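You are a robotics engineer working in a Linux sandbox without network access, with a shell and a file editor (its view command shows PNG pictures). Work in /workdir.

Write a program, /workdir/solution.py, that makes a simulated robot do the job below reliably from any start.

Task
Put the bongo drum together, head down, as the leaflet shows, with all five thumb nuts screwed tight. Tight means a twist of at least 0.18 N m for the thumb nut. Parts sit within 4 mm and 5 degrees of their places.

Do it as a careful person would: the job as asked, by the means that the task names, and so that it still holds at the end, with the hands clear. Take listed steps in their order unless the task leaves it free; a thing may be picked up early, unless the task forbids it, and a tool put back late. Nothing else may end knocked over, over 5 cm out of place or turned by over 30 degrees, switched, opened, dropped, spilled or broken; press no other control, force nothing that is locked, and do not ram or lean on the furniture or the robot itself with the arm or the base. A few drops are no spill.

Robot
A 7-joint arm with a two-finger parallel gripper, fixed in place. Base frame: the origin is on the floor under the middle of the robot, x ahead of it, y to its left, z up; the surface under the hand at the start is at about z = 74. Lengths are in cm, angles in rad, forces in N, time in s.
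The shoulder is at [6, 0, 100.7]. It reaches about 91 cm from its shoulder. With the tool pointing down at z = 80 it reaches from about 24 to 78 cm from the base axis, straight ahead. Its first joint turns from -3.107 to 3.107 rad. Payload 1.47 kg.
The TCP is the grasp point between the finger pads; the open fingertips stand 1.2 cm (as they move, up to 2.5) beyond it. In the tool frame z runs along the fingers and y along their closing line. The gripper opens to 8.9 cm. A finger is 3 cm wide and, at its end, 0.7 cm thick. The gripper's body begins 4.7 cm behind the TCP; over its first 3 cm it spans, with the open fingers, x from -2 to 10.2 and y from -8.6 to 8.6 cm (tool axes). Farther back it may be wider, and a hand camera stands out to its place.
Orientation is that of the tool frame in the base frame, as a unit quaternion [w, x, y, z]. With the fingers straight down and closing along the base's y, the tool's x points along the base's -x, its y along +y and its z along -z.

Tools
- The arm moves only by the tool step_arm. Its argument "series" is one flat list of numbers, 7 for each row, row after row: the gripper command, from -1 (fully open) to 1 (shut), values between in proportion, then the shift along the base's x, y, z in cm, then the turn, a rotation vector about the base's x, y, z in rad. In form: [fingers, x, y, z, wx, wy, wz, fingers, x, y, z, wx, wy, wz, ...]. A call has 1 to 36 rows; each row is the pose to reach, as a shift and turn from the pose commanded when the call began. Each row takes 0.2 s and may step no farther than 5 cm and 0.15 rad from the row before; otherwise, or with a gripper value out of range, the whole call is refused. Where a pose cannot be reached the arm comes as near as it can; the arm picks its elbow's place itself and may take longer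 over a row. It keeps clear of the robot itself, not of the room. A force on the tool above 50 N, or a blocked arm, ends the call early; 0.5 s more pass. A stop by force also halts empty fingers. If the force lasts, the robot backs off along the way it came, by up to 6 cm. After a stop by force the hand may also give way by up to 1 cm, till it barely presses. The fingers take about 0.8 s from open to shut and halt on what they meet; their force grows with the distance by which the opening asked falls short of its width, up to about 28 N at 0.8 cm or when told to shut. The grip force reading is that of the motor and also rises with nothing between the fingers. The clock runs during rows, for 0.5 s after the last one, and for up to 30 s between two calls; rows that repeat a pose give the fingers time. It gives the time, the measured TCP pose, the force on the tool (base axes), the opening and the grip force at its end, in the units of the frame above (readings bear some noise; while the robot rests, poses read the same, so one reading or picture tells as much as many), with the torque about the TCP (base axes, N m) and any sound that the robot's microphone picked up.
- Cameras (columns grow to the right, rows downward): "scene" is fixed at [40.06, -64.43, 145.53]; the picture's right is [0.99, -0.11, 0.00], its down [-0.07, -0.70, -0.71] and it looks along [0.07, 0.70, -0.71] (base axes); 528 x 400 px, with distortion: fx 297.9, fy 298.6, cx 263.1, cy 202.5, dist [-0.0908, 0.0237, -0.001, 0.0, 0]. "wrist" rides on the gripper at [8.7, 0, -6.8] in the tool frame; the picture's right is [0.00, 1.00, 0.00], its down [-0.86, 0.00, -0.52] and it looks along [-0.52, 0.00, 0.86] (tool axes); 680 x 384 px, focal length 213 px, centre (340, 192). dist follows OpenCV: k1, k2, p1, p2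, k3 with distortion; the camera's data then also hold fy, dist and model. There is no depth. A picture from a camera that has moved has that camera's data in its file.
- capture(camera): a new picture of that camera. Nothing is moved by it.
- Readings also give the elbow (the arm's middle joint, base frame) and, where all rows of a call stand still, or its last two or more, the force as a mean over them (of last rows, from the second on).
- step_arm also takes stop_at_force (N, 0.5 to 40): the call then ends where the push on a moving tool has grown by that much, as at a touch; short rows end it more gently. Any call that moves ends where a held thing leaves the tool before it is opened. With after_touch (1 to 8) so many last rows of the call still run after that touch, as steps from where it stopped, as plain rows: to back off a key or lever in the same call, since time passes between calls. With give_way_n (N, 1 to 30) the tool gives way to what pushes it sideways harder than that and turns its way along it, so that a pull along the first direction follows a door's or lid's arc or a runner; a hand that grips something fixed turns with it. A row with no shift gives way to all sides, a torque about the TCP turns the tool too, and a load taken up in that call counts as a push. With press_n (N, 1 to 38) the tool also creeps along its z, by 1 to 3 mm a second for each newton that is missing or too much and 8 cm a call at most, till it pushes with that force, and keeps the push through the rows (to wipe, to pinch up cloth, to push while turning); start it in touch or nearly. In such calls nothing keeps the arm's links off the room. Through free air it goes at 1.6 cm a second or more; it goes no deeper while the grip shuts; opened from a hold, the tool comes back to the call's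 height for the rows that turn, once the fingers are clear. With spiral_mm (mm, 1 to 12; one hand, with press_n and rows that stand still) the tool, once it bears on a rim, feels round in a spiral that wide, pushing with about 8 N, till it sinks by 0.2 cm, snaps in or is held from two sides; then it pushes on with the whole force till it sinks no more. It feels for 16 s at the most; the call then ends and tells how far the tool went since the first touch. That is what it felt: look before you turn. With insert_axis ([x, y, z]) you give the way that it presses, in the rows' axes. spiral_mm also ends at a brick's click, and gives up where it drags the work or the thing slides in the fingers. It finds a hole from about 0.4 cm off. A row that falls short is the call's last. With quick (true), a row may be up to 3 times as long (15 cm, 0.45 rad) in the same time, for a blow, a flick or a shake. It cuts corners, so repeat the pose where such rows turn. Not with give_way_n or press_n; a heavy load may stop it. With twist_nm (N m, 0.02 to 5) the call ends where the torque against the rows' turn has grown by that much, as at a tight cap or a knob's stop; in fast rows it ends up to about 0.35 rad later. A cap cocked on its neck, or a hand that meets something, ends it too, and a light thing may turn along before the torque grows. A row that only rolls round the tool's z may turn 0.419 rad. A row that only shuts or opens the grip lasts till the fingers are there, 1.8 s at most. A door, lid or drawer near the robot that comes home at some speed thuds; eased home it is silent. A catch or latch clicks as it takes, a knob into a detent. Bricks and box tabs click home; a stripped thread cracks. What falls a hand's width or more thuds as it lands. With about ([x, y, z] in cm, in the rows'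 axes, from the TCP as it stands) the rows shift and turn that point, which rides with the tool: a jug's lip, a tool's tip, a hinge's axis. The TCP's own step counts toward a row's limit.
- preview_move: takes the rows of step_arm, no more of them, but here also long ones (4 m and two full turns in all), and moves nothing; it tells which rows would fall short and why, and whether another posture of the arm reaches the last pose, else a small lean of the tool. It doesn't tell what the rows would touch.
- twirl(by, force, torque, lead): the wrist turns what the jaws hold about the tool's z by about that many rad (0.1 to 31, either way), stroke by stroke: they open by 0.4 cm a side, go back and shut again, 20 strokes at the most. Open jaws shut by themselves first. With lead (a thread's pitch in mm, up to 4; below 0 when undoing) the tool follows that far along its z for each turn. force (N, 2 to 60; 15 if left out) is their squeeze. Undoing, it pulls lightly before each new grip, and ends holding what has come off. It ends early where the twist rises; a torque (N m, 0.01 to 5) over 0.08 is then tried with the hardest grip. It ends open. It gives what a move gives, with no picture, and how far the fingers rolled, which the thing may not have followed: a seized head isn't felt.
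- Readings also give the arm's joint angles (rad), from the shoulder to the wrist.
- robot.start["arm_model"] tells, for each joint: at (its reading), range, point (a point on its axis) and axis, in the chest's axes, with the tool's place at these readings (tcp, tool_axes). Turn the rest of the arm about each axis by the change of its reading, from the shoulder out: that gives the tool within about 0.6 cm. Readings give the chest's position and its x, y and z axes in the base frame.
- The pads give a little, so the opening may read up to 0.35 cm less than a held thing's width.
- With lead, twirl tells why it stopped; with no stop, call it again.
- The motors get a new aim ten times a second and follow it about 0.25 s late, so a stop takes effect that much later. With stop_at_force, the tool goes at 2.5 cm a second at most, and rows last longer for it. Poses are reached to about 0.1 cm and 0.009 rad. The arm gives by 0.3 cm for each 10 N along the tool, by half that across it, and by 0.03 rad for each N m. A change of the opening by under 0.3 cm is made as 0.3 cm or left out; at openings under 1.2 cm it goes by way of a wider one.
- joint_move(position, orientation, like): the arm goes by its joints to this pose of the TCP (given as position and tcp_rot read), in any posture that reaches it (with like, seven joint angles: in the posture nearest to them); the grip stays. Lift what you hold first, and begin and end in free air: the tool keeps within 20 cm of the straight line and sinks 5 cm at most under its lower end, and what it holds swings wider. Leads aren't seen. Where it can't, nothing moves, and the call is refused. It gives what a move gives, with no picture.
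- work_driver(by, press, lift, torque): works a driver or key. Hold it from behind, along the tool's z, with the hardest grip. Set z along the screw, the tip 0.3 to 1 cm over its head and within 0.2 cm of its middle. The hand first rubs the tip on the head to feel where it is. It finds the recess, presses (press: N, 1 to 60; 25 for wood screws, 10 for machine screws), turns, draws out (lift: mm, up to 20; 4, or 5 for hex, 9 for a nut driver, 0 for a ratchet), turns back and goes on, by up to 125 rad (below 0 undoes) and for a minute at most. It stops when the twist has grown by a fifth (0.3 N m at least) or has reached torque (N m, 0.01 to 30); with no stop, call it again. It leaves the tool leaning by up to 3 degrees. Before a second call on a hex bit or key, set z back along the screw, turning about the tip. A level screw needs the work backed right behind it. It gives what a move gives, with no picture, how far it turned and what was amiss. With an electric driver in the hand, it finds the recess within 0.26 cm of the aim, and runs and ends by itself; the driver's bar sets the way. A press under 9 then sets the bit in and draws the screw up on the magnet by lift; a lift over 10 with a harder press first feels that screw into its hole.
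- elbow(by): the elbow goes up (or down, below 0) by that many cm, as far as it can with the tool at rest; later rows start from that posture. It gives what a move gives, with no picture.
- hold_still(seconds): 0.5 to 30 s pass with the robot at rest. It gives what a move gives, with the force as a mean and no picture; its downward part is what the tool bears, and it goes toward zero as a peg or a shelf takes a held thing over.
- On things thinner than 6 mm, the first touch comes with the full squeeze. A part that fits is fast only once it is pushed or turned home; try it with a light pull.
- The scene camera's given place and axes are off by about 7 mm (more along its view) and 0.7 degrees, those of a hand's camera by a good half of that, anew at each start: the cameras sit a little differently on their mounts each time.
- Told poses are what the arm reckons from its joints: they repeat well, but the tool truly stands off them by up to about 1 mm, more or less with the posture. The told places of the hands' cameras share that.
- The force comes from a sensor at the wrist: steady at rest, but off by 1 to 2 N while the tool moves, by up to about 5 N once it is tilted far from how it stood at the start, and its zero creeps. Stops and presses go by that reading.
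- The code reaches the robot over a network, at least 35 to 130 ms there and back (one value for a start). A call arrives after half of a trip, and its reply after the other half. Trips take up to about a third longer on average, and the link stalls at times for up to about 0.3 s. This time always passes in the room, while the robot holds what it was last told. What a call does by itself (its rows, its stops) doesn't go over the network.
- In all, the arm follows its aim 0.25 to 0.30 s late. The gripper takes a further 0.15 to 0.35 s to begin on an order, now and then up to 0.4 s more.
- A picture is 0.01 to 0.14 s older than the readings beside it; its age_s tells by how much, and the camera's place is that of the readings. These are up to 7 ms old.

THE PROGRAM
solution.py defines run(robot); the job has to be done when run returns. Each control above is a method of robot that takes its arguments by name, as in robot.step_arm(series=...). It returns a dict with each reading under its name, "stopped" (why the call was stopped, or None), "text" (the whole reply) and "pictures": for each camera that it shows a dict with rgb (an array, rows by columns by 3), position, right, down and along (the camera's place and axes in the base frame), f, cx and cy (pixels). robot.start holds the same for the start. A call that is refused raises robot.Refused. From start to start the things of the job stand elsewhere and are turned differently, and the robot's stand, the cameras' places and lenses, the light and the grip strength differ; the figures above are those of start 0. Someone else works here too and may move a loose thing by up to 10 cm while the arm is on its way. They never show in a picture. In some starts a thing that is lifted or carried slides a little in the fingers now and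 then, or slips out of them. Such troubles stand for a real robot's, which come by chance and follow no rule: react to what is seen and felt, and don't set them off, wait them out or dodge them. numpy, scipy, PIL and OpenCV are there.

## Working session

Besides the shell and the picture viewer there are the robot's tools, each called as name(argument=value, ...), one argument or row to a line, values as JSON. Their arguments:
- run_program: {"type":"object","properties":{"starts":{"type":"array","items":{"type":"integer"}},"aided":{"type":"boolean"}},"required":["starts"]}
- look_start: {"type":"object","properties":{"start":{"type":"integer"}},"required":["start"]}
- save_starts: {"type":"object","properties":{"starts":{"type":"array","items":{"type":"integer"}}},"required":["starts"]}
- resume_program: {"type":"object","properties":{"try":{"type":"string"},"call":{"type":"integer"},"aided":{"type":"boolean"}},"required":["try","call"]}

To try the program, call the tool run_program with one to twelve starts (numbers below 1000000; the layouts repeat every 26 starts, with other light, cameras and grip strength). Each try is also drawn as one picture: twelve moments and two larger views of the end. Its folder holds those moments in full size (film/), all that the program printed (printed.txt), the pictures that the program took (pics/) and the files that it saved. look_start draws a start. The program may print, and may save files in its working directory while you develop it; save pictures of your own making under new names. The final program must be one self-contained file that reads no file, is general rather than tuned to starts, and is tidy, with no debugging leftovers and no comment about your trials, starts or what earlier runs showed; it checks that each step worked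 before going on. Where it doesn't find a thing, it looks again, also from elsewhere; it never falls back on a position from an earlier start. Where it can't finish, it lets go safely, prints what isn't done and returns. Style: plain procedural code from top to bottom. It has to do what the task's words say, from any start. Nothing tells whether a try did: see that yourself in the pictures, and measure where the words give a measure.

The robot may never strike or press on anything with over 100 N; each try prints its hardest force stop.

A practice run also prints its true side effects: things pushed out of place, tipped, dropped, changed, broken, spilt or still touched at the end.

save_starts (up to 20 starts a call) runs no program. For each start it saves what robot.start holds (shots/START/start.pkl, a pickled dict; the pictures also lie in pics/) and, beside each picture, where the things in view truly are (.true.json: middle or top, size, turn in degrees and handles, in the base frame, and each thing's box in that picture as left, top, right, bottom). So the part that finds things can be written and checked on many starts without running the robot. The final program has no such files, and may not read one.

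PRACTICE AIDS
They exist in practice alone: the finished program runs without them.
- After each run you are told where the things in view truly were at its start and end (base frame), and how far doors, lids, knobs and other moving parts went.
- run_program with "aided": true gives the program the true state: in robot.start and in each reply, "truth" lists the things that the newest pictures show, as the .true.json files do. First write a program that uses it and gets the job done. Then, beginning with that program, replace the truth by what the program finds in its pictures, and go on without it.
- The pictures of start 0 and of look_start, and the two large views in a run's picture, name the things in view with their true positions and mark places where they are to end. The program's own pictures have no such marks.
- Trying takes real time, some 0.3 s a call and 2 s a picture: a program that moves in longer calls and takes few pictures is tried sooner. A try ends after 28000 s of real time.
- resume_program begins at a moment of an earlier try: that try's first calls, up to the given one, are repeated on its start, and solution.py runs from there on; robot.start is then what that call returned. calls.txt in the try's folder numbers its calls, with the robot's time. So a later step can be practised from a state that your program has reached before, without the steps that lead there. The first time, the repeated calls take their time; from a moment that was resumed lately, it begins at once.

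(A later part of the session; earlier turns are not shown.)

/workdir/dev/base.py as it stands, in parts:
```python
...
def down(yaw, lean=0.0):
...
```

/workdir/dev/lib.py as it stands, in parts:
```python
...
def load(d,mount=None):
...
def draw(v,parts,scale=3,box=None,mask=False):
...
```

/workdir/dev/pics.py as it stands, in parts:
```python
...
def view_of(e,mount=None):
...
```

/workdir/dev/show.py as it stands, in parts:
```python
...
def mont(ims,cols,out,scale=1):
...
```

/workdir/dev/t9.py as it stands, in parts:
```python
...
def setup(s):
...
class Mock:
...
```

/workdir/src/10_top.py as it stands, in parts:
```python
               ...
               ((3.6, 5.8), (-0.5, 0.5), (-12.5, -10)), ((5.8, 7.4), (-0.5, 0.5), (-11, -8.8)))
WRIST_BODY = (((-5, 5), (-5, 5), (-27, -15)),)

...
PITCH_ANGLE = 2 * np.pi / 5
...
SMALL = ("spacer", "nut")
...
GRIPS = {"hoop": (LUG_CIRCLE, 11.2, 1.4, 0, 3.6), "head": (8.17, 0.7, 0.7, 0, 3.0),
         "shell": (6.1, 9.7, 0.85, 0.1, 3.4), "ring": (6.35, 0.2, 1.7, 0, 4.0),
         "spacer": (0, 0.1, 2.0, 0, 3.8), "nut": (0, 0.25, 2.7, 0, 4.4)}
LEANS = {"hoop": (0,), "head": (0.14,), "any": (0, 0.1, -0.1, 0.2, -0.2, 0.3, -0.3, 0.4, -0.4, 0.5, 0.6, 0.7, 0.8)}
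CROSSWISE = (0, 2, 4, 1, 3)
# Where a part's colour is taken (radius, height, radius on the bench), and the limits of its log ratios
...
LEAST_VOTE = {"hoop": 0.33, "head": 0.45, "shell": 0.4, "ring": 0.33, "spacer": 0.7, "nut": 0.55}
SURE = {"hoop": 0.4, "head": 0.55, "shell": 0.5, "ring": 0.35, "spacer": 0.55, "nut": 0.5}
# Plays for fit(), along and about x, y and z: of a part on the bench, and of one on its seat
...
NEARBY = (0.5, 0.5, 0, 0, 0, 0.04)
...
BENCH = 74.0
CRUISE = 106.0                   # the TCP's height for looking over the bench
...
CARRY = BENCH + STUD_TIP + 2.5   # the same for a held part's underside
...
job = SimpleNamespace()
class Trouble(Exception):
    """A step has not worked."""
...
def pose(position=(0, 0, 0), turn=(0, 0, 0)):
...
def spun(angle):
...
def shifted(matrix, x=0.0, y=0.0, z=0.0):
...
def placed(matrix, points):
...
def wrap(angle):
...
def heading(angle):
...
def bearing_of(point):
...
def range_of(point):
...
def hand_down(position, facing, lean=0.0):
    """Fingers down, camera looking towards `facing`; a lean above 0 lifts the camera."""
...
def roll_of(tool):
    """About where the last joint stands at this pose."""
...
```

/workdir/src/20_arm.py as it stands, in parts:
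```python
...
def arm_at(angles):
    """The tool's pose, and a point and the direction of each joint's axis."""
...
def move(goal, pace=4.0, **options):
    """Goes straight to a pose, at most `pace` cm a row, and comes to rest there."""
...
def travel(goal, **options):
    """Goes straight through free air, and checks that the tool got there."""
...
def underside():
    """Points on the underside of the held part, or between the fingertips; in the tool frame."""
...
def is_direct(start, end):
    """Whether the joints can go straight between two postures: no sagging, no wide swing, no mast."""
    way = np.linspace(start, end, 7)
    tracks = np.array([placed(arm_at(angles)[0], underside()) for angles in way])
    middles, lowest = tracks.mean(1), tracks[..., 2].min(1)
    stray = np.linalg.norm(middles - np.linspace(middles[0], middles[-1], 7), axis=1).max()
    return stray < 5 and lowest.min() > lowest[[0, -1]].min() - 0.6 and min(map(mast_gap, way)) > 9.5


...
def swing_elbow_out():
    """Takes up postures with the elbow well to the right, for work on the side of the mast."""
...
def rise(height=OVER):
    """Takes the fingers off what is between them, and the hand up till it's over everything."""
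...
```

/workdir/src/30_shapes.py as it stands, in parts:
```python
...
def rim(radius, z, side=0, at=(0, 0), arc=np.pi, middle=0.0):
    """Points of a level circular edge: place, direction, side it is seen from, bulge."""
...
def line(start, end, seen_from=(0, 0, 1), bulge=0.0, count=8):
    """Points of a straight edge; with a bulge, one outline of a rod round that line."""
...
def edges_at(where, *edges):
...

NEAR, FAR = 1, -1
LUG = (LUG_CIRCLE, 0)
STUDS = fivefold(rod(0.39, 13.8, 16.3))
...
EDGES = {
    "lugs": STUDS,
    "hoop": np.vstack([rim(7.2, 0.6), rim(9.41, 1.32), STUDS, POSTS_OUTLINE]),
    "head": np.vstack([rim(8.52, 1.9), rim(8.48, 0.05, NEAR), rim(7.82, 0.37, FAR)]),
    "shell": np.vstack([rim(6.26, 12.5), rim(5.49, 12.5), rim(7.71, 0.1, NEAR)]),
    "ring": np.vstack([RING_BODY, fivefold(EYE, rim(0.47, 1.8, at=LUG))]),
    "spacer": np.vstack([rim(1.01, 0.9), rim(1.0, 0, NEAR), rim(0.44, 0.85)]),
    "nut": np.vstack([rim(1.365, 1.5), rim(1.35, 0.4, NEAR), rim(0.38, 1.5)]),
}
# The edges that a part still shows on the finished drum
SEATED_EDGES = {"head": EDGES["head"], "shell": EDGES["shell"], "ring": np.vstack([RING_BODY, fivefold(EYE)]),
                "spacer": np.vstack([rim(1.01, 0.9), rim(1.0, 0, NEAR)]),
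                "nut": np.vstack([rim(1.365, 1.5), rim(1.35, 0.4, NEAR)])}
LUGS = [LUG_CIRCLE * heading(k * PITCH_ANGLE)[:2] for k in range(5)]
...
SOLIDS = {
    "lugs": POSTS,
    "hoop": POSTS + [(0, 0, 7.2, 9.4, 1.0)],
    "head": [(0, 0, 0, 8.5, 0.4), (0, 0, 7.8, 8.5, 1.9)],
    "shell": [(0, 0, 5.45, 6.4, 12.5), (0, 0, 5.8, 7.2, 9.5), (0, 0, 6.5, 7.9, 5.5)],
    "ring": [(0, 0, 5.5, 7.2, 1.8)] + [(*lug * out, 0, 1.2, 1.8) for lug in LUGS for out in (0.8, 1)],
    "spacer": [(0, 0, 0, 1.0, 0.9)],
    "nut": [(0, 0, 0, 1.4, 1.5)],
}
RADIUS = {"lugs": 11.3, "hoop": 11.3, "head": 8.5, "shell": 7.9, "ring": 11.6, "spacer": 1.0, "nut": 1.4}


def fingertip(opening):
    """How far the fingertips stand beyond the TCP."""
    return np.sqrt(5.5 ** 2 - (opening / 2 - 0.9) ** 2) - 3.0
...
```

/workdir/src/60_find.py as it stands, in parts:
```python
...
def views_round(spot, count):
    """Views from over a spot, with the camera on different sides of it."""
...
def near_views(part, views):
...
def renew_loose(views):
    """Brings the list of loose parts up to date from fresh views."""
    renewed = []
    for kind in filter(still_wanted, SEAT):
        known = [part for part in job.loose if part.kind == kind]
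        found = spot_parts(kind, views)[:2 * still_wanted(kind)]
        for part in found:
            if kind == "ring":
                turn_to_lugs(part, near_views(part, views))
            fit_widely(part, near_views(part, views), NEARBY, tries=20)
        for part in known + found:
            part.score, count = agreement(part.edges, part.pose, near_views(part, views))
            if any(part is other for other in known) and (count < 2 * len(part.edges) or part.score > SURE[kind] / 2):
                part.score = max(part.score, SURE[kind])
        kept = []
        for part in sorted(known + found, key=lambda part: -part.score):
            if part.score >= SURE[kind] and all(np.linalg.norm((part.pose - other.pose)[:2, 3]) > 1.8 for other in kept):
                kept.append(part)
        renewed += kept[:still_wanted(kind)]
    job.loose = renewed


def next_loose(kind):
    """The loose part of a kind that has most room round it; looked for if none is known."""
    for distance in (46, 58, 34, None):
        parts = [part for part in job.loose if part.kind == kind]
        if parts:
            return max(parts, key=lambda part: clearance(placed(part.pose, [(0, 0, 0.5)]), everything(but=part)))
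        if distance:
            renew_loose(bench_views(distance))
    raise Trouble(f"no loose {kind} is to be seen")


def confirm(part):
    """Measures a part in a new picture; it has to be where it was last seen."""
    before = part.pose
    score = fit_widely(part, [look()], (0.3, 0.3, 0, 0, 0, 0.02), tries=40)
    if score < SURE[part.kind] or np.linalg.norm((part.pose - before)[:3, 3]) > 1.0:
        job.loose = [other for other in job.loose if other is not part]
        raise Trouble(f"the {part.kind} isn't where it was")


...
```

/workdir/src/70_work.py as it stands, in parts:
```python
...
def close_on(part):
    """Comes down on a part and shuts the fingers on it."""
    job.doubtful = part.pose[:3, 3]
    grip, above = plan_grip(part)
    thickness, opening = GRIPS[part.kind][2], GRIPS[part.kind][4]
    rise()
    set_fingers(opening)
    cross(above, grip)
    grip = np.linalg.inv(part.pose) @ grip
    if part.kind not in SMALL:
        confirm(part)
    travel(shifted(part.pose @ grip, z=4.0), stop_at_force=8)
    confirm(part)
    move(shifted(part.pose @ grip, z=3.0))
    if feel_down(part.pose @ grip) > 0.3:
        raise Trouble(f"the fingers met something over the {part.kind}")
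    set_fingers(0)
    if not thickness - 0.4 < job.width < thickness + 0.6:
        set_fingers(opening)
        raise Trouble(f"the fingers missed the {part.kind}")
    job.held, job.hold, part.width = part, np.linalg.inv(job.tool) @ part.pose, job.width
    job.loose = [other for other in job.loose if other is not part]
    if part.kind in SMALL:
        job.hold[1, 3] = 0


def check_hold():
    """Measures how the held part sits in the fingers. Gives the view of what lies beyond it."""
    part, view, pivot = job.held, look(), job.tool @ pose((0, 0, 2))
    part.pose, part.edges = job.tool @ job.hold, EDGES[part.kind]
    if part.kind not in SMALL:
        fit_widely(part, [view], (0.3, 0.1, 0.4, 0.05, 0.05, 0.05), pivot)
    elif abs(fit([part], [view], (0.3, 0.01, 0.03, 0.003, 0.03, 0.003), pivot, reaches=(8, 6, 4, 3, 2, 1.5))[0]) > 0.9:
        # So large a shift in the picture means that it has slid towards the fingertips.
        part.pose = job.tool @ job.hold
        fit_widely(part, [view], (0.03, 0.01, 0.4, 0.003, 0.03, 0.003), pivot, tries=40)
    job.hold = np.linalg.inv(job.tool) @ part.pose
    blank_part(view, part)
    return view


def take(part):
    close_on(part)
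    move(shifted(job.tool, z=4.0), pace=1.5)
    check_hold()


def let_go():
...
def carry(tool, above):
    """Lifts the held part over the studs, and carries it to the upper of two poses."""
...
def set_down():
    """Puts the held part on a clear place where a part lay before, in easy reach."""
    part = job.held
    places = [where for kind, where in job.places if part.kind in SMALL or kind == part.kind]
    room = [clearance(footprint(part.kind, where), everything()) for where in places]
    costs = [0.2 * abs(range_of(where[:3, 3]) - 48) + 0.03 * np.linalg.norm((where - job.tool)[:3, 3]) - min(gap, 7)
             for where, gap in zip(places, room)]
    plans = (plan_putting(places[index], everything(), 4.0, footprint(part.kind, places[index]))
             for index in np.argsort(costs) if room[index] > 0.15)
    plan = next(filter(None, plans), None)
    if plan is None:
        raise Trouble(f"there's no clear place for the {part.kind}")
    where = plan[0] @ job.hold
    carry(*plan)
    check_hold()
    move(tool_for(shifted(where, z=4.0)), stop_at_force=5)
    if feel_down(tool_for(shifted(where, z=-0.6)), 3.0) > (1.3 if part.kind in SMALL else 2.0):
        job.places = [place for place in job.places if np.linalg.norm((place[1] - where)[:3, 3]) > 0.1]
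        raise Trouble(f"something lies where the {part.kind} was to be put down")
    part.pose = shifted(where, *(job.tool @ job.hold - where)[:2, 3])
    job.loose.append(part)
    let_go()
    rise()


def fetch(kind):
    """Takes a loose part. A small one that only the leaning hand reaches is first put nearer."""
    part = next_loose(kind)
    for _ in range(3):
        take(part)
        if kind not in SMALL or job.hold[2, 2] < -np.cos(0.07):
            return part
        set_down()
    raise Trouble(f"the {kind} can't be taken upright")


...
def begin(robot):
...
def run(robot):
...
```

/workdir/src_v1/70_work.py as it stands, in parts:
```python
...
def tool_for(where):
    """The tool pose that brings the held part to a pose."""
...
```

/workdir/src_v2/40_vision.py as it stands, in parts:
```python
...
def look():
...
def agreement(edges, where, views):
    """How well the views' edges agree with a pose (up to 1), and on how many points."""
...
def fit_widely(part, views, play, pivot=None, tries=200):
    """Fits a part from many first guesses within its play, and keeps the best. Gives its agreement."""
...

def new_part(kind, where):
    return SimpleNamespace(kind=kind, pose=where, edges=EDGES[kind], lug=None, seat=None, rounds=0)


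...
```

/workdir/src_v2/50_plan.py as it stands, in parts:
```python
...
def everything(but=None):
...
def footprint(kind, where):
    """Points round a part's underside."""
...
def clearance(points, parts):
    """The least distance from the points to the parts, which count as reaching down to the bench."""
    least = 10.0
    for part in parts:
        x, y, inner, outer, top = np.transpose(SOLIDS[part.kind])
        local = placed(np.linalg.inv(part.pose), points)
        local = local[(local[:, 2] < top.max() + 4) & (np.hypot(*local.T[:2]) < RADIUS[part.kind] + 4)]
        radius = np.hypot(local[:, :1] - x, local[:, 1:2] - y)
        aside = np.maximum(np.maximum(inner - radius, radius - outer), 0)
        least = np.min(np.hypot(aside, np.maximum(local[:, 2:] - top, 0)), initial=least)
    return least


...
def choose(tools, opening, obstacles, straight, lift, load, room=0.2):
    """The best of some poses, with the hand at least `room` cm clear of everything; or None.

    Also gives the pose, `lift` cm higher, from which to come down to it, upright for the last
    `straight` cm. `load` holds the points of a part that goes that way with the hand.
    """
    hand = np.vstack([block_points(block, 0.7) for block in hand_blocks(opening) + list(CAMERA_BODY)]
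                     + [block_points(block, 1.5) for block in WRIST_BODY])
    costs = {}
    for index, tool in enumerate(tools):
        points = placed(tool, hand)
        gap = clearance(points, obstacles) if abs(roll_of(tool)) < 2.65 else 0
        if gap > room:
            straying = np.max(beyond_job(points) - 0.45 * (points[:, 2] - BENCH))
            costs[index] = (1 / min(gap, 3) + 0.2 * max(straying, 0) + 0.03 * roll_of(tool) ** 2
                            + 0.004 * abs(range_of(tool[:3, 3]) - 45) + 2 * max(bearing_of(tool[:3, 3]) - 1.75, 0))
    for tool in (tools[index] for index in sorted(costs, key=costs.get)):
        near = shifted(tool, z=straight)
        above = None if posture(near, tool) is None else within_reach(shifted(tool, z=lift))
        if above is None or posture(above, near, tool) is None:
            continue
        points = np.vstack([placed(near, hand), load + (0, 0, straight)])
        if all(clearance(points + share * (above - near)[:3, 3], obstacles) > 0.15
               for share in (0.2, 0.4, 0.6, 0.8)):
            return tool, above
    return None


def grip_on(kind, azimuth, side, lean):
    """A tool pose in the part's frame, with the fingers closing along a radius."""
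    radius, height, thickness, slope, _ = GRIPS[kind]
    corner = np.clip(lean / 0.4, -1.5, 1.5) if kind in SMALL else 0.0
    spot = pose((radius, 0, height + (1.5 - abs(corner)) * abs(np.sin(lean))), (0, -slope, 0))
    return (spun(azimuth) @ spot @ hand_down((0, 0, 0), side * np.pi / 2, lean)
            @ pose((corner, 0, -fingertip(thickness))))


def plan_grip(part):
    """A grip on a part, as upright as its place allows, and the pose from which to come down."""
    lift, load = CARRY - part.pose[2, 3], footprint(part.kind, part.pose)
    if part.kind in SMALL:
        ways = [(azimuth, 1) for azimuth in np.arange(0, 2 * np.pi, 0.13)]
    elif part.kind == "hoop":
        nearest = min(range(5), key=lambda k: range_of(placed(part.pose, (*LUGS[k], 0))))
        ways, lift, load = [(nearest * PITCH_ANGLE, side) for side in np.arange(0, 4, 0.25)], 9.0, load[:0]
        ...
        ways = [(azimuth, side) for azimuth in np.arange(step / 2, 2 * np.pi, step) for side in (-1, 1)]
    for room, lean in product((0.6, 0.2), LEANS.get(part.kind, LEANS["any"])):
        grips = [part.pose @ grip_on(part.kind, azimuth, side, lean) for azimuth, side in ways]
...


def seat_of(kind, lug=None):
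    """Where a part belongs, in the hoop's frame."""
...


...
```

View /workdir/pics/a.png

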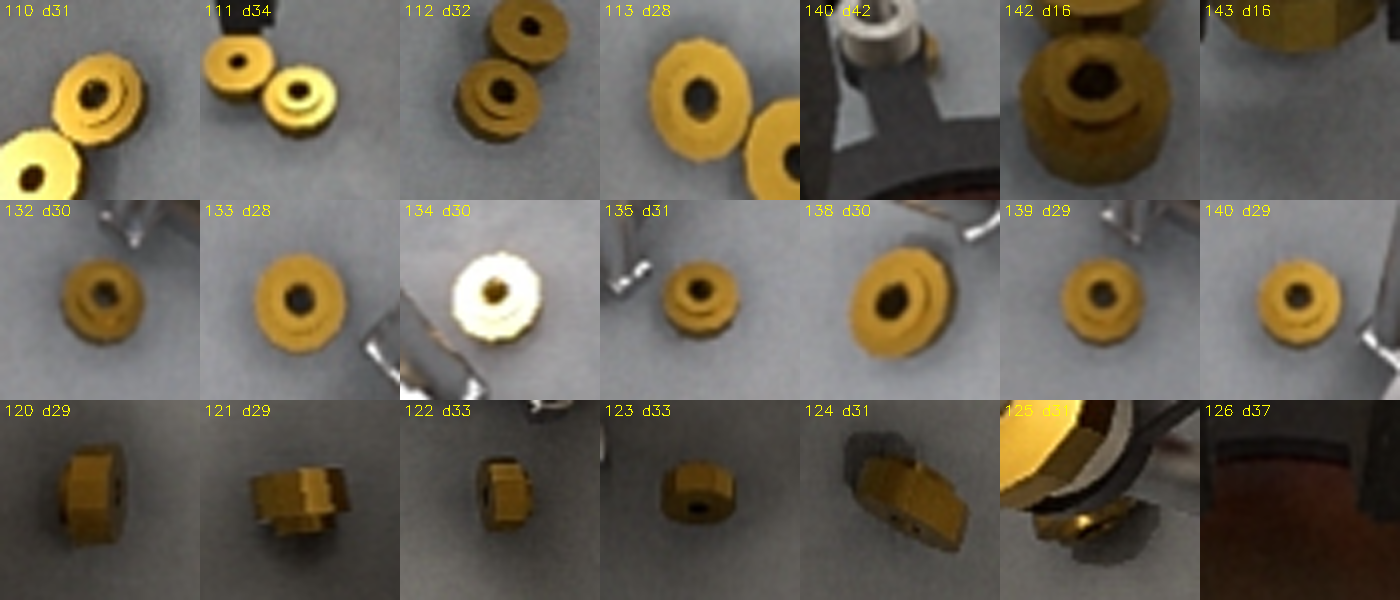

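```bash
cd /workdir && python - <<'E'
p='src/30_shapes.py'; s=open(p).read()
s=s.replace('''NEAR, FAR = 1, -1
''','''def on_edge(*drums):
    """The edges of a stack of drums (radius, from x, to x) whose axis lies along x, on the bench."""
    height = drums[0][0]
    edges = []
    for radius, start, end in drums:
        edges += [line((start, 0, height), (end, 0, height), bulge=side * radius, count=4) for side in (-1, 1)]
        for x, way in ((start, -1), (end, 1))[radius < height:]:
            face = pose((x, 0, height), (0, way * np.pi / 2, 0))
            edges.append(edges_at(face, rim(radius, 0), rim(radius, 0, NEAR)))
    return np.vstack(edges)


NEAR, FAR = 1, -1
''')
s=s.replace('''rim(1.35, 0.4, NEAR), rim(0.38, 1.5)]),
}''','''rim(1.35, 0.4, NEAR), rim(0.38, 1.5)]),
    "upturned nut": np.vstack([rim(1.365, 1.1), rim(1.35, 0, NEAR), rim(0.38, 1.5),
                               rim(0.85, 1.5, NEAR), rim(0.85, 1.1, NEAR)]),
    "standing nut": on_edge((1.35, -0.55, 0.55), (0.85, 0.55, 0.95)),
    "standing spacer": on_edge((1.0, -0.45, 0.45)),
}''')
open(p,'w').write(s)
E
cat > dev/t26.py <<'E'
# stance hypotheses on the dropped nuts
from lib import *
from pics import view_of
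def scores(views,x,y,kind='nut'):
    out={}
    for shape,turn in [(kind,0)]+[('upturned nut',0)]*(kind=='nut')+[('standing '+kind,a) for a in np.arange(0,2*np.pi,0.4)]:
        p=SimpleNamespace(pose=pose((x,y,BENCH),(0,0,turn)),edges=EDGES[shape])
        out[shape,round(turn,1)]=(fit_widely(p,views,(0.3,0.3,0,0,0,0.15),tries=8),p)
    return out
def brief(o):
    st=sorted([(v[0],facing(v[1])) for k,v in o.items() if 'stand' in k[0]],reverse=True); back=[s for s in st if abs(wrap(s[1]-st[0][1]))>2]
    return ' '.join('%s %.2f'%(k[0][:4],v[0]) for k,v in o.items() if 'stand' not in k[0])+' stand %.2f @%.0f back %.2f'%(st[0][0],np.degrees(st[0][1]),back[0][0])
def facing(p): return np.arctan2(p.pose[1,0],p.pose[0,0])
if __name__=='__main__':
  ims=[]
  for d,x,y,idx in (('016_start4',27.3,-10.2,[110,111,112,113,142]),('016_start4',24.7,-9.1,[110,111,112,113,150]),('016_start8',10.6,44.8,[132,133,134,135,138]),('016_start24',16.7,62.1,[120,121,122,123,124])):
    L=pickle.load(open('runs/'+d+'/log.pkl','rb')); V=[]
    for i in idx: L[i]['pic']['rgb']=cv2.imdecode(L[i]['pic']['rgb'],1); V.append(view_of(L[i]))
    t=time.time(); o=scores(V[:4],x,y); print(d,'all4',brief(o),'%.1fs'%(time.time()-t)); best=max(o.values(),key=lambda v:v[0])[1]
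    for i,v in zip(idx,V): print('   ',i,brief(scores([v],x,y))); ims.append(draw(v,[best],5,(250,250)))
  mont(ims,5,'pics/a.png')
E
python dev/t26.py
```

```text
016_start4 all4 nut 0.89 uptu 0.88 stand 0.29 @128 back 0.23 1.3s
    110 nut 0.85 uptu 0.81 stand 0.32 @62 back 0.30
    111 nut 0.83 uptu 0.87 stand 0.55 @97 back 0.44
    112 nut 0.82 uptu 0.82 stand 0.36 @124 back 0.26
    113 nut 0.89 uptu 0.89 stand 0.24 @162 back 0.23
    142 nut 0.61 uptu 0.77 stand 0.33 @164 back 0.33
016_start4 all4 nut 0.91 uptu 0.70 stand 0.34 @119 back 0.24 1.3s
    110 nut 0.91 uptu 0.70 stand 0.37 @102 back 0.29
    111 nut 0.82 uptu 0.63 stand 0.68 @107 back 0.53
    112 nut 0.84 uptu 0.65 stand 0.46 @156 back 0.37
    113 nut 0.91 uptu 0.83 stand 0.25 @127 back 0.19
    150 nut 0.88 uptu 0.66 stand 0.44 @-61 back 0.36
016_start8 all4 nut 0.91 uptu 0.80 stand 0.24 @45 back 0.20 1.3s
    132 nut 0.84 uptu 0.71 stand 0.42 @111 back 0.27
    133 nut 0.89 uptu 0.90 stand 0.27 @-172 back 0.19
    134 nut 0.89 uptu 0.76 stand 0.32 @-15 back 0.25
    135 nut 0.85 uptu 0.83 stand 0.39 @48 back 0.28
    138 nut 0.88 uptu 0.82 stand 0.32 @-125 back 0.28
016_start24 all4 nut 0.34 uptu 0.31 stand 0.56 @120 back 0.45 1.3s
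    120 nut 0.51 uptu 0.38 stand 0.53 @119 back 0.48
    121 nut 0.39 uptu 0.34 stand 0.53 @123 back 0.31
    122 nut 0.44 uptu 0.33 stand 0.49 @118 back 0.40
    123 nut 0.38 uptu 0.28 stand 0.66 @121 back 0.50
    124 nut 0.32 uptu 0.30 stand 0.60 @121 back 0.50
```

View /workdir/pics/a.png

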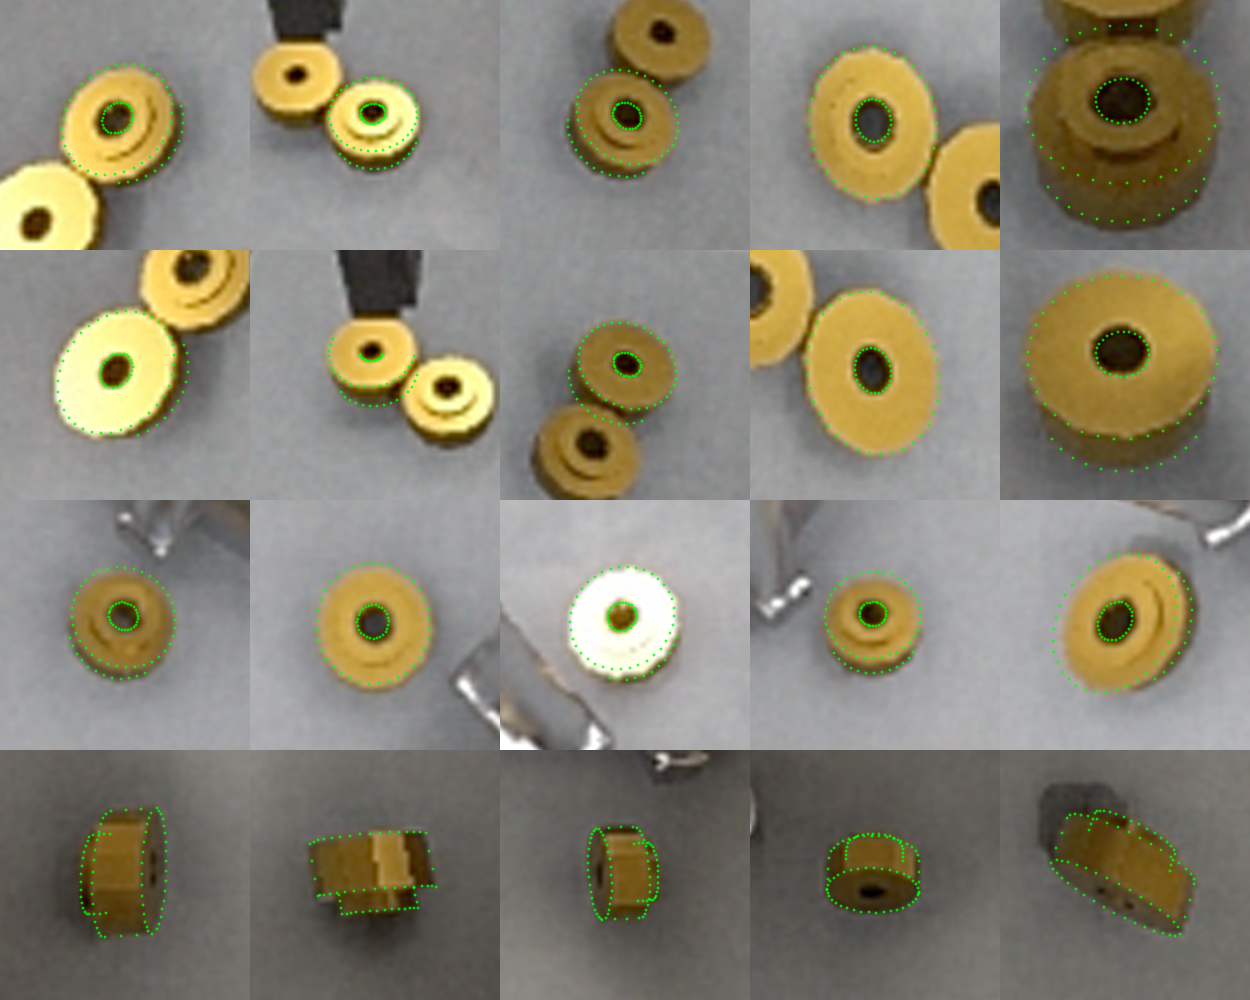

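```bash
cd /workdir && cat > dev/t27.py <<'E'
# flat against upturned in the close views
from lib import *
from pics import view_of
BOSS=np.vstack([rim(0.85,1.5,NEAR),rim(0.85,1.1,NEAR)]); R=[]
for d in sys.argv[1:]:
    L=pickle.load(open(d+'/log.pkl','rb'))
    for i,e in enumerate(L):
        if 'confirm' in e['where'] and e['fits'] and 'nut' in e['fits'][0][0]:
            e['pic']['rgb']=cv2.imdecode(e['pic']['rgb'],1); v=view_of(e); P=e['fits'][0][1]; o=[]
            for s in ('nut','upturned nut'):
                p=SimpleNamespace(pose=P,edges=EDGES[s]); o.append(fit_widely(p,[v],(0.3,0.3,0,0,0,0.02),tries=15))
                if s=='nut': b0=agreement(rim(0.85,1.4,NEAR),p.pose,[v])[0]
            t=[t['tilt'] for t in e['truth'] or [] if 'nut' in t['name'] and np.linalg.norm(t['centre']-P[:3,3])<1.5]
            R.append((o[1]-o[0],d[5:],i,'lean %.1f'%np.arcsin(v.tool[2,0]),np.round(o,2),'boss %.2f %.2f'%(agreement(BOSS,p.pose,[v])[0],b0),t))
    del L
R.sort(key=lambda r:-r[0]); print(len(R))
for r in R[:14]+R[len(R)//2:][:2]+R[-2:]: print('%.2f'%r[0],*r[1:])
E
python dev/t27.py runs/016_start{4,6,8,11,12,15,17,19,24,25}
```

```text
61
0.27 016_start8 167 lean -0.4 [0.44 0.71] boss 0.35 0.17 [180]
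0.18 016_start4 142 lean 0.0 [0.6  0.78] boss 0.63 0.43 []
-0.00 016_start11 139 lean 0.6 [0.84 0.84] boss 0.00 0.00 [0]
-0.19 016_start4 150 lean 0.1 [0.88 0.7 ] boss 0.23 0.20 [0]
-0.22 016_start25 157 lean -0.0 [0.83 0.61] boss 0.14 0.16 [0]
-0.22 016_start11 106 lean -0.0 [0.84 0.61] boss 0.06 0.05 [0]
-0.23 016_start11 121 lean 0.1 [0.86 0.63] boss 0.00 -0.00 [0]
-0.23 016_start15 118 lean -0.0 [0.86 0.64] boss 0.09 0.06 [0]
-0.23 016_start12 101 lean 0.0 [0.9  0.68] boss 0.18 0.16 [0]
-0.23 016_start15 126 lean 0.0 [0.86 0.63] boss 0.09 0.10 [0]
-0.25 016_start8 131 lean 0.0 [0.86 0.62] boss 0.04 -0.01 [0]
-0.25 016_start8 112 lean 0.3 [0.89 0.64] boss -0.07 -0.08 [0]
-0.25 016_start11 142 lean -0.0 [0.79 0.55] boss -0.04 -0.03 [0]
-0.25 016_start15 111 lean -0.0 [0.84 0.59] boss 0.05 0.07 [0]
-0.28 016_start4 108 lean 0.0 [0.88 0.6 ] boss 0.05 0.02 [0]
-0.28 016_start4 125 lean 0.0 [0.89 0.61] boss -0.09 -0.06 []
-0.39 016_start24 118 lean -0.0 [0.85 0.46] boss -0.11 -0.13 [0]
-0.42 016_start19 129 lean -0.2 [0.84 0.42] boss 0.15 -0.02 [0]
```

```bash
cd /workdir && python - <<'E'
p='src/10_top.py'; s=open(p).read()
s=s.replace('''"spacer": (0, 0.1, 2.0, 0, 3.8), "nut": (0, 0.25, 2.7, 0, 4.4)}
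LEANS = {"hoop": (0,), "head": (0.14,), "any": (0, 0.1, -0.1, 0.2, -0.2, 0.3, -0.3, 0.4, -0.4, 0.5, 0.6, 0.7, 0.8)}
''','''"spacer": (0, 0.1, 2.0, 0, 3.8), "nut": (0, 0.25, 2.7, 0, 4.4), "upturned nut": (0, 0.15, 2.7, 0, 4.4),
         "standing spacer": (0, 0.35, 2.0, 0, 3.8), "standing nut": (0, 0.6, 2.7, 0, 4.4)}
ANY_LEAN = (0, 0.1, -0.1, 0.2, -0.2, 0.3, -0.3, 0.4, -0.4, 0.5, 0.6, 0.7, 0.8)
LEAN_RANGE = np.array([-0.62, 1.0])   # how far the hand can lean with its fingertips on the bench
LEANS = {"hoop": (0,), "head": (0.14,), "upturned nut": (*LEAN_RANGE[::-1], *ANY_LEAN)}
''')
s=s.replace("WRIST_BODY = (((-5, 5), (-5, 5), (-27, -15)),)","WRIST_BODY = (((-5, 5), (-5, 5), (-27, -15)), ((-9, 9), (-9, 9), (-35, -26)))")
open(p,'w').write(s)
p='src/30_shapes.py'; s=open(p).read()
s=s.replace('''    "nut": [(0, 0, 0, 1.4, 1.5)],
}
RADIUS = {"lugs": 11.3, "hoop": 11.3, "head": 8.5, "shell": 7.9, "ring": 11.6, "spacer": 1.0, "nut": 1.4}
''','''    "nut": [(0, 0, 0, 1.4, 1.5)],
    "upturned nut": [(0, 0, 0, 1.4, 1.5)],
    "standing spacer": [(0, 0, 0, 1.1, 2.0)],
    "standing nut": [(0, 0, 0, 1.5, 2.7)],
}
RADIUS = {shape: max(np.hypot(x, y) + outer for x, y, _, outer, _ in tubes) for shape, tubes in SOLIDS.items()}
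''')
open(p,'w').write(s)
p='src/40_vision.py'; s=open(p).read()
s=s.replace("SimpleNamespace(kind=kind, pose=where, edges=EDGES[kind],","SimpleNamespace(kind=kind, shape=kind, pose=where, edges=EDGES[kind],")
open(p,'w').write(s)
p='src/50_plan.py'; s=open(p).read()
s=s.replace("np.transpose(SOLIDS[part.kind])","np.transpose(SOLIDS[part.shape])").replace("RADIUS[part.kind] + 4","RADIUS[part.shape] + 4")
open(p,'w').write(s)
E
cat > dev/t28.py <<'E'
# which places round the drum can a small part be taken from
from t9 import *
import lib
def drum(s):
    setup(s); job.elbow_out=bearing_of(job.hoop.pose[:3,3])>1; h=job.hoop.pose; d=max(range_of(h[:3,3])-57.3,0); job.hoop.pose=shifted(h,*(-d*heading(bearing_of(h[:3,3]))))
    job.loose=[]
    for k,l in [('head',None),('shell',None),('ring',None)]+[('spacer',i) for i in range(5)]+[('nut',i) for i in range(5)]:
        p=new_part(k,job.hoop.pose@seat_of(k,l)); job.fitted.append(p)
if __name__=='__main__':
  kind=sys.argv[2]; drum(int(sys.argv[1])); t0=time.time(); bad=n=0
  for r in (9.5+RADIUS[kind],11.7,12.7,13.7,15):
    o=''
    for a in np.radians(np.arange(0,360,12)+3):
        p=new_part(kind.split()[-1],job.hoop.pose@pose(r*heading(a),(0,0,7*a))); p.shape=kind
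        if clearance(placed(p.pose,[(0,0,.5)]),[job.hoop])<RADIUS[kind]-0.1: o+='   .'; continue
        n+=1
        try: g,ab=plan_grip(p); o+='%4.0f'%(10*np.arcsin(g[2,0]))
        except Trouble: o+='   X'; bad+=1
    print('%4.1f'%r,o,flush=True)
  print(bad,'of',n,'%.0fs'%(time.time()-t0))
E
sed -i 's/LEANS.get(part.kind, LEANS\["any"\])/LEANS.get(part.shape, ANY_LEAN)/' src/50_plan.py
(timeout 570 python dev/t28.py 8 nut > /tmp/a.txt 2>&1 &  timeout 570 python dev/t28.py 4 spacer > /tmp/b.txt 2>&1; wait); cat /tmp/a.txt /tmp/b.txt
```

```text
10.9    .   X   X   X   X   .   .   X   X   X   X   .   .   X   X  -4   X   .   .   X   X  -4   X   .   .   X   X   7   X   .
11.7    .   X  -3  -2   X   .   .   X   X   X   X   .   .   X  -4   7   X   .   .   X  -3  -4   X   .   .   X  -3   7   X   .
12.7    .  -4  -2  -1   8   X   .   X   X   X   X   X   .  -4  -2  -1   8   X   .  -4  -2  -1   8   X   .   8  -2  -2   8   X
13.7   -4  -4  -1  -0  -3   X   X   X  -0  -0   X   X   X  -4  -1  -0  -2  -4  -4  -4  -1  -0  -2  -4   X  -4  -1  -1  -2  -4
15.0   -3  -2  -0  -0  -0   2   X   X   1   1  -0   X   2   1  -0  -0  -1  -3  -3   1  -0  -0  -0   2   8   1  -0  -0  -0   2
48 of 125 208s
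10.5    .   X   X   X   X   .   .   X   X   X   X   .   .   X   X   X   X   .   .   X   X   X   X   .   .   X   X   X   X   .
11.7    .   X   6   7   X   X   .   X  -4  -3   X   X   .   X   X  -2   X   X   .   X   6   7   X   X   .   X   7  -4   X   X
12.7    X  -4  -2  -1   8   X   X  -4  -2  -1   8   X   X  -4  -2  -1  -2   X   X   8  -2  -1  -3   X   X   X  -2  -1  -3   X
13.7   -4  -4  -1  -0  -2  -4  -4  -4  -1  -0  -2  -4   X  -4  -1  -0  -2  -4  -4  -4  -1  -0  -2  -4  -4  -4  -1  -0  -3   X
15.0   -3   1  -0  -0  -0  -3  -3  -2  -0  -0   1   2  -3   1  -0  -0  -0  -3  -3   1  -0  -0  -1   2  -3   1  -0  -0  -0   2
49 of 135 204s
```

```bash
cd /workdir && python - <<'E'
p='src/50_plan.py'; s=open(p).read()
a=s.index('def grip_on'); b=s.index('def seat_of')
s=s[:a]+'''def grip_on(shape, azimuth, side, lean, offset):
    """A tool pose in the part's frame, with the fingers closing along a radius, `offset` cm aside of it."""
    radius, height, thickness, slope, _ = GRIPS[shape]
    spot = pose((radius, 0, height + (1.5 * np.sign(lean) - offset) * np.sin(lean)), (0, -slope, 0))
    return (spun(azimuth) @ spot @ hand_down((0, 0, 0), side * np.pi / 2, lean)
            @ pose((offset, 0, -fingertip(thickness))))


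def plan_grip(part):
    """A grip on a part, as upright as its place allows, and the pose from which to come down."""
    lift, load = CARRY - part.pose[2, 3], footprint(part.shape, part.pose)
    leans = LEANS.get(part.shape, ANY_LEAN)
    slants = [(lean, 0.0) for lean in leans]
    if part.kind in SMALL:
        azimuths = (-np.pi / 2, np.pi / 2) if "standing" in part.shape else np.arange(0, 2 * np.pi, 0.13)
        ways = [(azimuth, 1) for azimuth in azimuths]
        # A leaning finger takes it with its lower corner; in a tight place, with any part of its end.
        slants = [(lean, np.clip(lean / 0.4, -1.5, 1.5)) for lean in leans]
        spare = SOLIDS[part.shape][0][4] - GRIPS[part.shape][1] - 0.35
        slants += [(lean, offset) for lean, offset in product(ANY_LEAN, (0, 0.6, -0.6, 1.2, -1.2))
                   if (1.5 * np.sign(lean) - offset) * np.sin(lean) < spare]
    elif part.kind == "hoop":
        nearest = min(range(5), key=lambda k: range_of(placed(part.pose, (*LUGS[k], 0))))
        ways, lift, load = [(nearest * PITCH_ANGLE, side) for side in np.arange(0, 4, 0.25)], 9.0, load[:0]
    else:
        step = PITCH_ANGLE if part.kind == "ring" else PITCH_ANGLE / 8
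        ways = [(azimuth, side) for azimuth in np.arange(step / 2, 2 * np.pi, step) for side in (-1, 1)]
    for room, slant in product((0.6, 0.2), slants):
        grips = [part.pose @ grip_on(part.shape, *way, *slant) for way in ways]
        plan = choose(grips, GRIPS[part.shape][4], everything(but=part), 4.0, lift, load, room)
        if plan:
            return plan
    raise Trouble(f"there's no way to take the {part.kind}")


'''+s[b:]
open(p,'w').write(s)
E
cat > dev/t29.py <<'E'
from t28 import *
import cProfile
drum(8); p=new_part('nut',job.hoop.pose@pose(10.9*heading(0.3)))
def f():
    try: plan_grip(p)
    except Trouble: pass
cProfile.run('f()',sort='cumtime')
E
python dev/t29.py | head -20
```

```text
         3141153 function calls in 12.865 seconds

   Ordered by: cumulative time

   ncalls  tottime  percall  cumtime  percall filename:lineno(function)
        1    0.000    0.000   12.865   12.865 {built-in method builtins.exec}
        1    0.000    0.000   12.865   12.865 <string>:1(<module>)
        1    0.000    0.000   12.865   12.865 t29.py:4(f)
        1    0.011    0.011   12.865   12.865 <string>:755(plan_grip)
      113    0.013    0.000   12.574    0.111 <string>:719(choose)
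     4601    9.138    0.002   12.163    0.003 <string>:701(clearance)
    70373    1.940    0.000    1.948    0.000 <string>:101(placed)
    64414    0.270    0.000    0.601    0.000 _linalg.py:557(inv)
     5537    0.037    0.000    0.279    0.000 <string>:747(grip_on)
    64528    0.021    0.000    0.258    0.000 fromnumeric.py:629(transpose)
    64595    0.043    0.000    0.238    0.000 fromnumeric.py:51(_wrapfunc)
    64414    0.046    0.000    0.236    0.000 fromnumeric.py:3190(min)
    28229    0.047    0.000    0.230    0.000 <string>:86(pose)
   130924    0.195    0.000    0.195    0.000 {method 'reduce' of 'numpy.ufunc' objects}
    64420    0.072    0.000    0.190    0.000 fromnumeric.py:69(_wrapreduction)
```

```bash
cd /workdir && python - <<'E'
p='src/50_plan.py'; s=open(p).read()
old='''        gap = clearance(points, obstacles) if abs(roll_of(tool)) < 2.65 else 0
        if gap > room:
'''
new='''        if abs(roll_of(tool)) > 2.65 or clearance(points[::17], obstacles) < room:
            continue
        gap = clearance(points, obstacles)
        if gap > room:
'''
assert old in s
s=s.replace(old,new)
open(p,'w').write(s)
E
(timeout 570 python dev/t28.py 8 nut > /tmp/a.txt 2>&1 &  timeout 570 python dev/t28.py 4 spacer > /tmp/b.txt 2>&1; wait); cat /tmp/a.txt /tmp/b.txt
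```

```text
10.9    .   X  -2  -2  -3   .   .   X   X   X   X   .   .   X  -2  -2  -3   .   .   X  -2  -2  -3   .   .   X  -2  -2  -2   .
11.7    .  -3  -1  -1  -3   .   .   X   X   X   X   .   .  -3  -1   7  -3   .   .  -3  -1  -4  -2   .   .  -3  -1   7  -2   .
12.7    .  -3  -2  -1   8   X   .   X  -0  -0   X   X   .  -3  -2  -1   8   X   .  -3  -2  -1   8   X   .   8  -2  -2   8   X
13.7   -3  -4  -1  -0  -3  -3   X   X  -0  -0  -0   X  -3  -4  -1  -0  -2  -4  -3  -4  -1  -0  -2  -4  -3  -4  -1  -1  -2  -4
15.0   -3  -2  -0  -0  -0   1   X   X  -0   1  -0   X   1   1  -0  -0  -1  -3  -3   1  -0  -0  -0   2   8   1  -0  -0  -0   2
25 of 125 207s
10.5    .   X   X   8   X   .   .   X   X   X   X   .   .   X   X  -2   X   .   .   X   X   8   X   .   .   X   X   X   X   .
11.7    .   X  -1   7  -2   X   .   X  -1  -1  -2   X   .   X  -1  -1  -2   X   .   X  -1   7  -2   X   .   X  -2  -1   X   X
12.7    X  -4  -2  -1   8  -4   X  -4  -2  -1   8  -4   X  -4  -2  -1  -2  -4   X   8  -2  -1  -2  -4   X   X  -2  -1  -2   X
13.7   -4  -4  -1  -0  -2  -4  -4  -4  -1  -0  -2  -4   2  -4  -1  -0  -2  -4  -4  -4  -1  -0  -2  -4  -4  -4  -1  -0  -3   1
15.0   -3   1  -0  -0  -0  -3  -3  -2  -0  -0   1   2  -3   1  -0  -0  -0  -3  -3   1  -0  -0  -1   2  -3   1  -0  -0  -0   2
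35 of 135 153s
```

```bash
cd /workdir && python - <<'E'
def sub(p,*pairs):
    s=open(p).read()
    for a,b in pairs:
        assert a in s,(p,a); s=s.replace(a,b)
    open(p,'w').write(s)
sub('src/10_top.py',('''"ring": 0.35, "spacer": 0.55, "nut": 0.5}''','''"ring": 0.35, "spacer": 0.55, "nut": 0.5,
        "upturned nut": 0.5, "standing spacer": 0.4, "standing nut": 0.4}'''))
sub('src/40_vision.py',('''def new_part(kind, where):
    return SimpleNamespace(kind=kind, shape=kind, pose=where, edges=EDGES[kind], lug=None, seat=None, rounds=0)
''','''def new_part(shape, where):
    return SimpleNamespace(kind=shape.split()[-1], shape=shape, pose=where, edges=EDGES[shape],
                           lug=None, seat=None, rounds=0)


def fit_stance(part, views, play, others):
    """Fits a part as it is and in other stances (shape, turn), and keeps the best. Gives its agreement."""
    trials = [new_part(shape, part.pose @ spun(turn)) for shape, turn in others]
    best = fit_widely(part, views, play, tries=30)
    for trial in trials:
        score = fit_widely(trial, views, (*play[:5], 0.15), tries=10)
        if score > best + 0.05 * (part.shape == part.kind):
            best, part.shape, part.pose, part.edges = score, trial.shape, trial.pose, trial.edges
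    return best
'''))
sub('src/60_find.py',('''            fit_widely(part, near_views(part, views), NEARBY, tries=20)
''','''            turns = np.arange(0, 2 * np.pi, 0.4) if kind in SMALL else ()
            fit_stance(part, near_views(part, views), NEARBY, [("standing " + kind, turn) for turn in turns])
'''),
('''(count < 2 * len(part.edges) or part.score > SURE[kind] / 2):
                part.score = max(part.score, SURE[kind])''','''(count < len(part.edges) or part.score > SURE[part.shape] / 2):
                part.score = max(part.score, SURE[part.shape])'''),
('''if part.score >= SURE[kind] and all(''','''if part.score >= SURE[part.shape] and all('''),
('''            return max(parts, key=lambda part: clearance(placed(part.pose, [(0, 0, 0.5)]), everything(but=part)))''',
'''            return max(parts, key=lambda part: (
                part.shape == kind, clearance(placed(part.pose, [(0, 0, 0.5)]), everything(but=part))))'''),
('''    """Measures a part in a new picture; it has to be where it was last seen."""
    before = part.pose
    score = fit_widely(part, [look()], (0.3, 0.3, 0, 0, 0, 0.02), tries=40)
    if score < SURE[part.kind] or''','''    """Measures a part in a new picture, which also shows whether a nut is upside down."""
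    before, play = part.pose, (0.3, 0.3, 0, 0, 0, 0.1 if "standing" in part.shape else 0.02)
    score = fit_stance(part, [look()], play, [("upturned nut", 0)] * (part.shape == "nut"))
    if score < SURE[part.shape] or'''))
sub('src/70_work.py',('''    grip, above = plan_grip(part)
    thickness, opening = GRIPS[part.kind][2], GRIPS[part.kind][4]
''','''    grip, above = plan_grip(part)
    shape, (_, _, thickness, _, opening) = part.shape, GRIPS[part.shape]
'''),
('''    confirm(part)
    move(shifted(part.pose @ grip, z=3.0))
''','''    confirm(part)
    if part.shape != shape:
        return close_on(part)
    move(shifted(part.pose @ grip, z=3.0))
'''),
('''    part.pose, part.edges = job.tool @ job.hold, EDGES[part.kind]
''','''    part.pose, part.edges = job.tool @ job.hold, EDGES[part.shape]
'''),
('''    move(shifted(job.tool, z=4.0), pace=1.5)
    check_hold()
''','''    move(shifted(job.tool, z=4.0), pace=1.5)
    if part.shape == part.kind:
        check_hold()
'''),
('''    carry(*plan)
    check_hold()
    move(tool_for(shifted(where, z=4.0)), stop_at_force=5)
''','''    carry(*plan)
    if part.kind not in SMALL:
        check_hold()
    travel(tool_for(shifted(where, z=4.0)), stop_at_force=5)
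'''),
('''def fetch(kind):
    """Takes a loose part. A small one that only the leaning hand reaches is first put nearer."""
    part = next_loose(kind)
    for _ in range(3):
        take(part)
        if kind not in SMALL or job.hold[2, 2] < -np.cos(0.07):
            return part
        set_down()
''','''def roll_over(part):
    """Puts the held part down rolled towards its proper stance, by up to a quarter turn, and looks at it."""
    lean = np.arcsin(job.tool[2, 0])
    rolls = np.clip(LEAN_RANGE - lean, -1.62, 1.62)
    lean += rolls[int(job.hold[1, 1] > 0)] if part.shape == "standing nut" else max(rolls, key=abs)
    middle = placed(job.hold, (0, 0, SOLIDS[part.shape][0][4] / 2))
    upright = np.linalg.inv(hand_down((0, 0, 0), 0, lean))
    height = max((middle - (x, 0, fingertip(job.width))) @ upright[:3, 2] for x in (-1.5, 1.5))
    job.hold = shifted(upright, *(middle - height * upright[:3, 2]))
    set_down()
    job.loose.pop()
    renew_loose(views_round(part.pose[:3, 3], 4))


def fetch(kind):
    """Takes a loose part. A small one has to lie the right way up, and sit squarely in the upright hand."""
    part = next_loose(kind)
    for _ in range(9):
        take(part)
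        if part.shape != kind:
            roll_over(part)
            part = next_loose(kind)
        elif kind in SMALL and (job.hold[2, 2] > -np.cos(0.07) or abs(job.hold[0, 3]) > 0.3):
            set_down()
        else:
            return part
'''))
sub('src/20_arm.py',('''    tracks = np.array([placed(arm_at(angles)[0], underside()) for angles in way])
    middles, lowest = tracks.mean(1), tracks[..., 2].min(1)
''','''    tracks = np.array([placed(arm_at(angles)[0], np.vstack([HAND_CORNERS, underside()])) for angles in way])
    middles, lowest = tracks[:, len(HAND_CORNERS):].mean(1), tracks[..., 2].min(1)
'''))
sub('src/10_top.py',('WRIST_BODY =','HAND_CORNERS = ((10.3, 0, -6.7), (-5.3, 0, -8.3))\nWRIST_BODY ='))
E
grep -n "lugs" src/*.py | head; cat > dev/t30.py <<'E'
# mock: parts upturned or on edge at their places; count how they get rolled
from t9 import *
import lib
G=lib.__dict__
def run_one(s):
    setup(s); R=Mock(job.robot.start); P=job.loose; H=job.hoop; begin(R); job.hoop=H; job.loose=[p for p in P if p.kind in SMALL]
    for k in('head','shell','ring'): job.fitted.append(new_part(k,H.pose@seat_of(k)))
    rise(CRUISE)
    if bearing_of(H.pose[:3,3])>1: swing_elbow_out()
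    rng=np.random.default_rng(s); o=[]
    G.update(look=lambda:None,confirm=lambda p:None,check_hold=lambda:None,renew_loose=lambda v:None)
    for p in list(job.loose):
        p.shape=rng.choice(['upturned nut','upturned nut','standing nut']) if p.kind=='nut' else 'standing spacer'; old=p.pose=p.pose@spun(rng.uniform(0,7)); R.target=p.kind; t=time.time()
        try:
            take(p); l1=np.arcsin(job.tool[2,0]); sd=set_down
            def sd2():
                global l2; l2=-np.arcsin(job.hold[0,2]*-1); sd()
            G['set_down']=sd2; roll_over(p); G['set_down']=sd
            o.append('%s r%.0f %.1f>%.1f r%.0f'%(p.shape[:2]+p.kind[0],range_of(old[:3,3]),l1,l2,range_of(p.pose[:3,3]))+(' %.0fs'%(time.time()-t))*(time.time()-t>5))
        except Trouble as e: o.append('%s r%.0f FAIL %s'%(p.shape,range_of(old[:3,3]),e)); job.held=None; G['set_down']=lib.__dict__.get('sd0',set_down)
        job.loose=[q for q in job.loose if q is not p]+[p]; p.shape=p.kind; p.pose=old
    print(s,' | '.join(o),R.notes[1:],flush=True)
for s in map(int,sys.argv[1:]): run_one(s)
E
(timeout 570 python dev/t30.py 0 4 7 > /tmp/a.txt 2>&1 &  timeout 570 python dev/t30.py 8 19 25 > /tmp/b.txt 2>&1; wait); cat /tmp/a.txt /tmp/b.txt
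```

```text
src/30_shapes.py:55:    "lugs": STUDS,
src/30_shapes.py:75:    "lugs": POSTS,
src/40_vision.py:253:def turn_to_lugs(part, views):
src/40_vision.py:254:    """Finds which way the lugs of the hoop, or the eyes of the ring, point."""
src/60_find.py:59:                turn_to_lugs(part, near_views(part, views))
src/60_find.py:84:                turn_to_lugs(part, near_views(part, views))
src/60_find.py:165:            turn_to_lugs(job.hoop, close)
src/70_work.py:129:    lugs = placed(job.hoop.pose, [(*lug, 0) for lug in LUGS])
src/70_work.py:130:    if max(map(range_of, lugs)) < STUD_REACH:
src/70_work.py:135:    pulls = [pull for pull in pulls if max(map(range_of, lugs + pull)) < STUD_REACH - 0.4]
0 sts r35 -0.0>1.0 r62 | sts r34 -0.0>1.0 r60 | sts r29 -0.0>1.0 r60 | sts r44 -0.0>1.0 r60 | sts r49 -0.0>1.0 r49 | upn r36 -0.6>1.0 r60 | stn r57 -0.0>-0.6 r57 | upn r49 1.0>-0.6 r49 | upn r34 -0.6>1.0 r60 | stn r41 -0.0>-0.6 r41 ['unreach r47 z77']
4 sts r31 -0.0>1.0 r51 | sts r17 -0.3>1.0 r51 | sts r63 -0.0>1.0 r55 | sts r33 -0.0>1.0 r55 | sts r47 -0.0>1.0 r55 | upn r29 -0.6>1.0 r51 | upn r29 -0.6>1.0 r51 | stn r41 -0.0>1.0 r55 | stn r50 -0.0>-0.6 r55 | upn r21 -0.6>1.0 r51 ['STEP r46 b17>r49 b24']
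7 sts r43 -0.0>1.0 r43 | sts r60 -0.0>1.0 r60 | sts r48 -0.0>1.0 r46 | sts r61 -0.0>1.0 r57 | sts r47 -0.0>1.0 r46 | upn r63 1.0>-0.6 r46 | stn r36 -0.0>-0.6 r46 | upn r32 0.1>1.0 r46 | stn r64 -0.0>-0.6 r57 | upn r37 1.0>-0.6 r46 ['STEP r53 b111>r56 b103', 'STEP r56 b103>r59 b96', 'STEP r59 b96>r56 b103']
8 sts r41 -0.0>1.0 r41 | sts r57 -0.0>1.0 r57 | sts r53 0.4>-0.6 r54 | sts r57 -0.0>1.0 r57 | sts r65 -0.0>1.0 r54 | upn r47 1.0>-0.6 r47 | upn r78 1.0>-0.6 r54 | upn r49 1.0>-0.6 r54 | upn r60 1.0>-0.6 r60 | stn r41 -0.0>-0.6 r41 ['STEP r49 b94>r48 b85', 'STEP r71 b50>r77 b46']
19 sts r45 0.5>-0.6 r44 | sts r44 -0.0>1.0 r63 | sts r40 -0.0>1.0 r63 | sts r66 -0.0>1.0 r66 | sts r71 -0.0>1.0 r71 | upn r51 1.0>-0.6 r44 | stn r55 0.2>-0.6 r44 | stn r68 0.0>-0.6 r44 | upn r44 -0.6>1.0 r63 | stn r48 -0.0>1.0 r48 ['unreach r47 z77']
25 sts r22 0.3>-0.6 r48 | sts r40 -0.0>1.0 r48 | sts r63 0.3>-0.6 r48 | sts r54 -0.0>1.0 r48 | sts r70 -0.0>1.0 r48 | upn r45 -0.6>1.0 r48 | upn r41 -0.6>1.0 r48 | stn r51 -0.0>1.0 r48 | upn r26 -0.6>1.0 r48 | upn r58 1.0>-0.6 r48 ['STEP r49 b-13>r48 b-0', 'STEP r48 b-0>r47 b13', 'STEP r54 b-15>r50 b-1', 'STEP r50 b-1>r47 b13', 'STEP r45 b3>r47 b14', 'STEP r49 b-15>r48 b-1', 'STEP r48 b-1>r47 b13', 'STEP r53 b-41>r55 b-53']
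```

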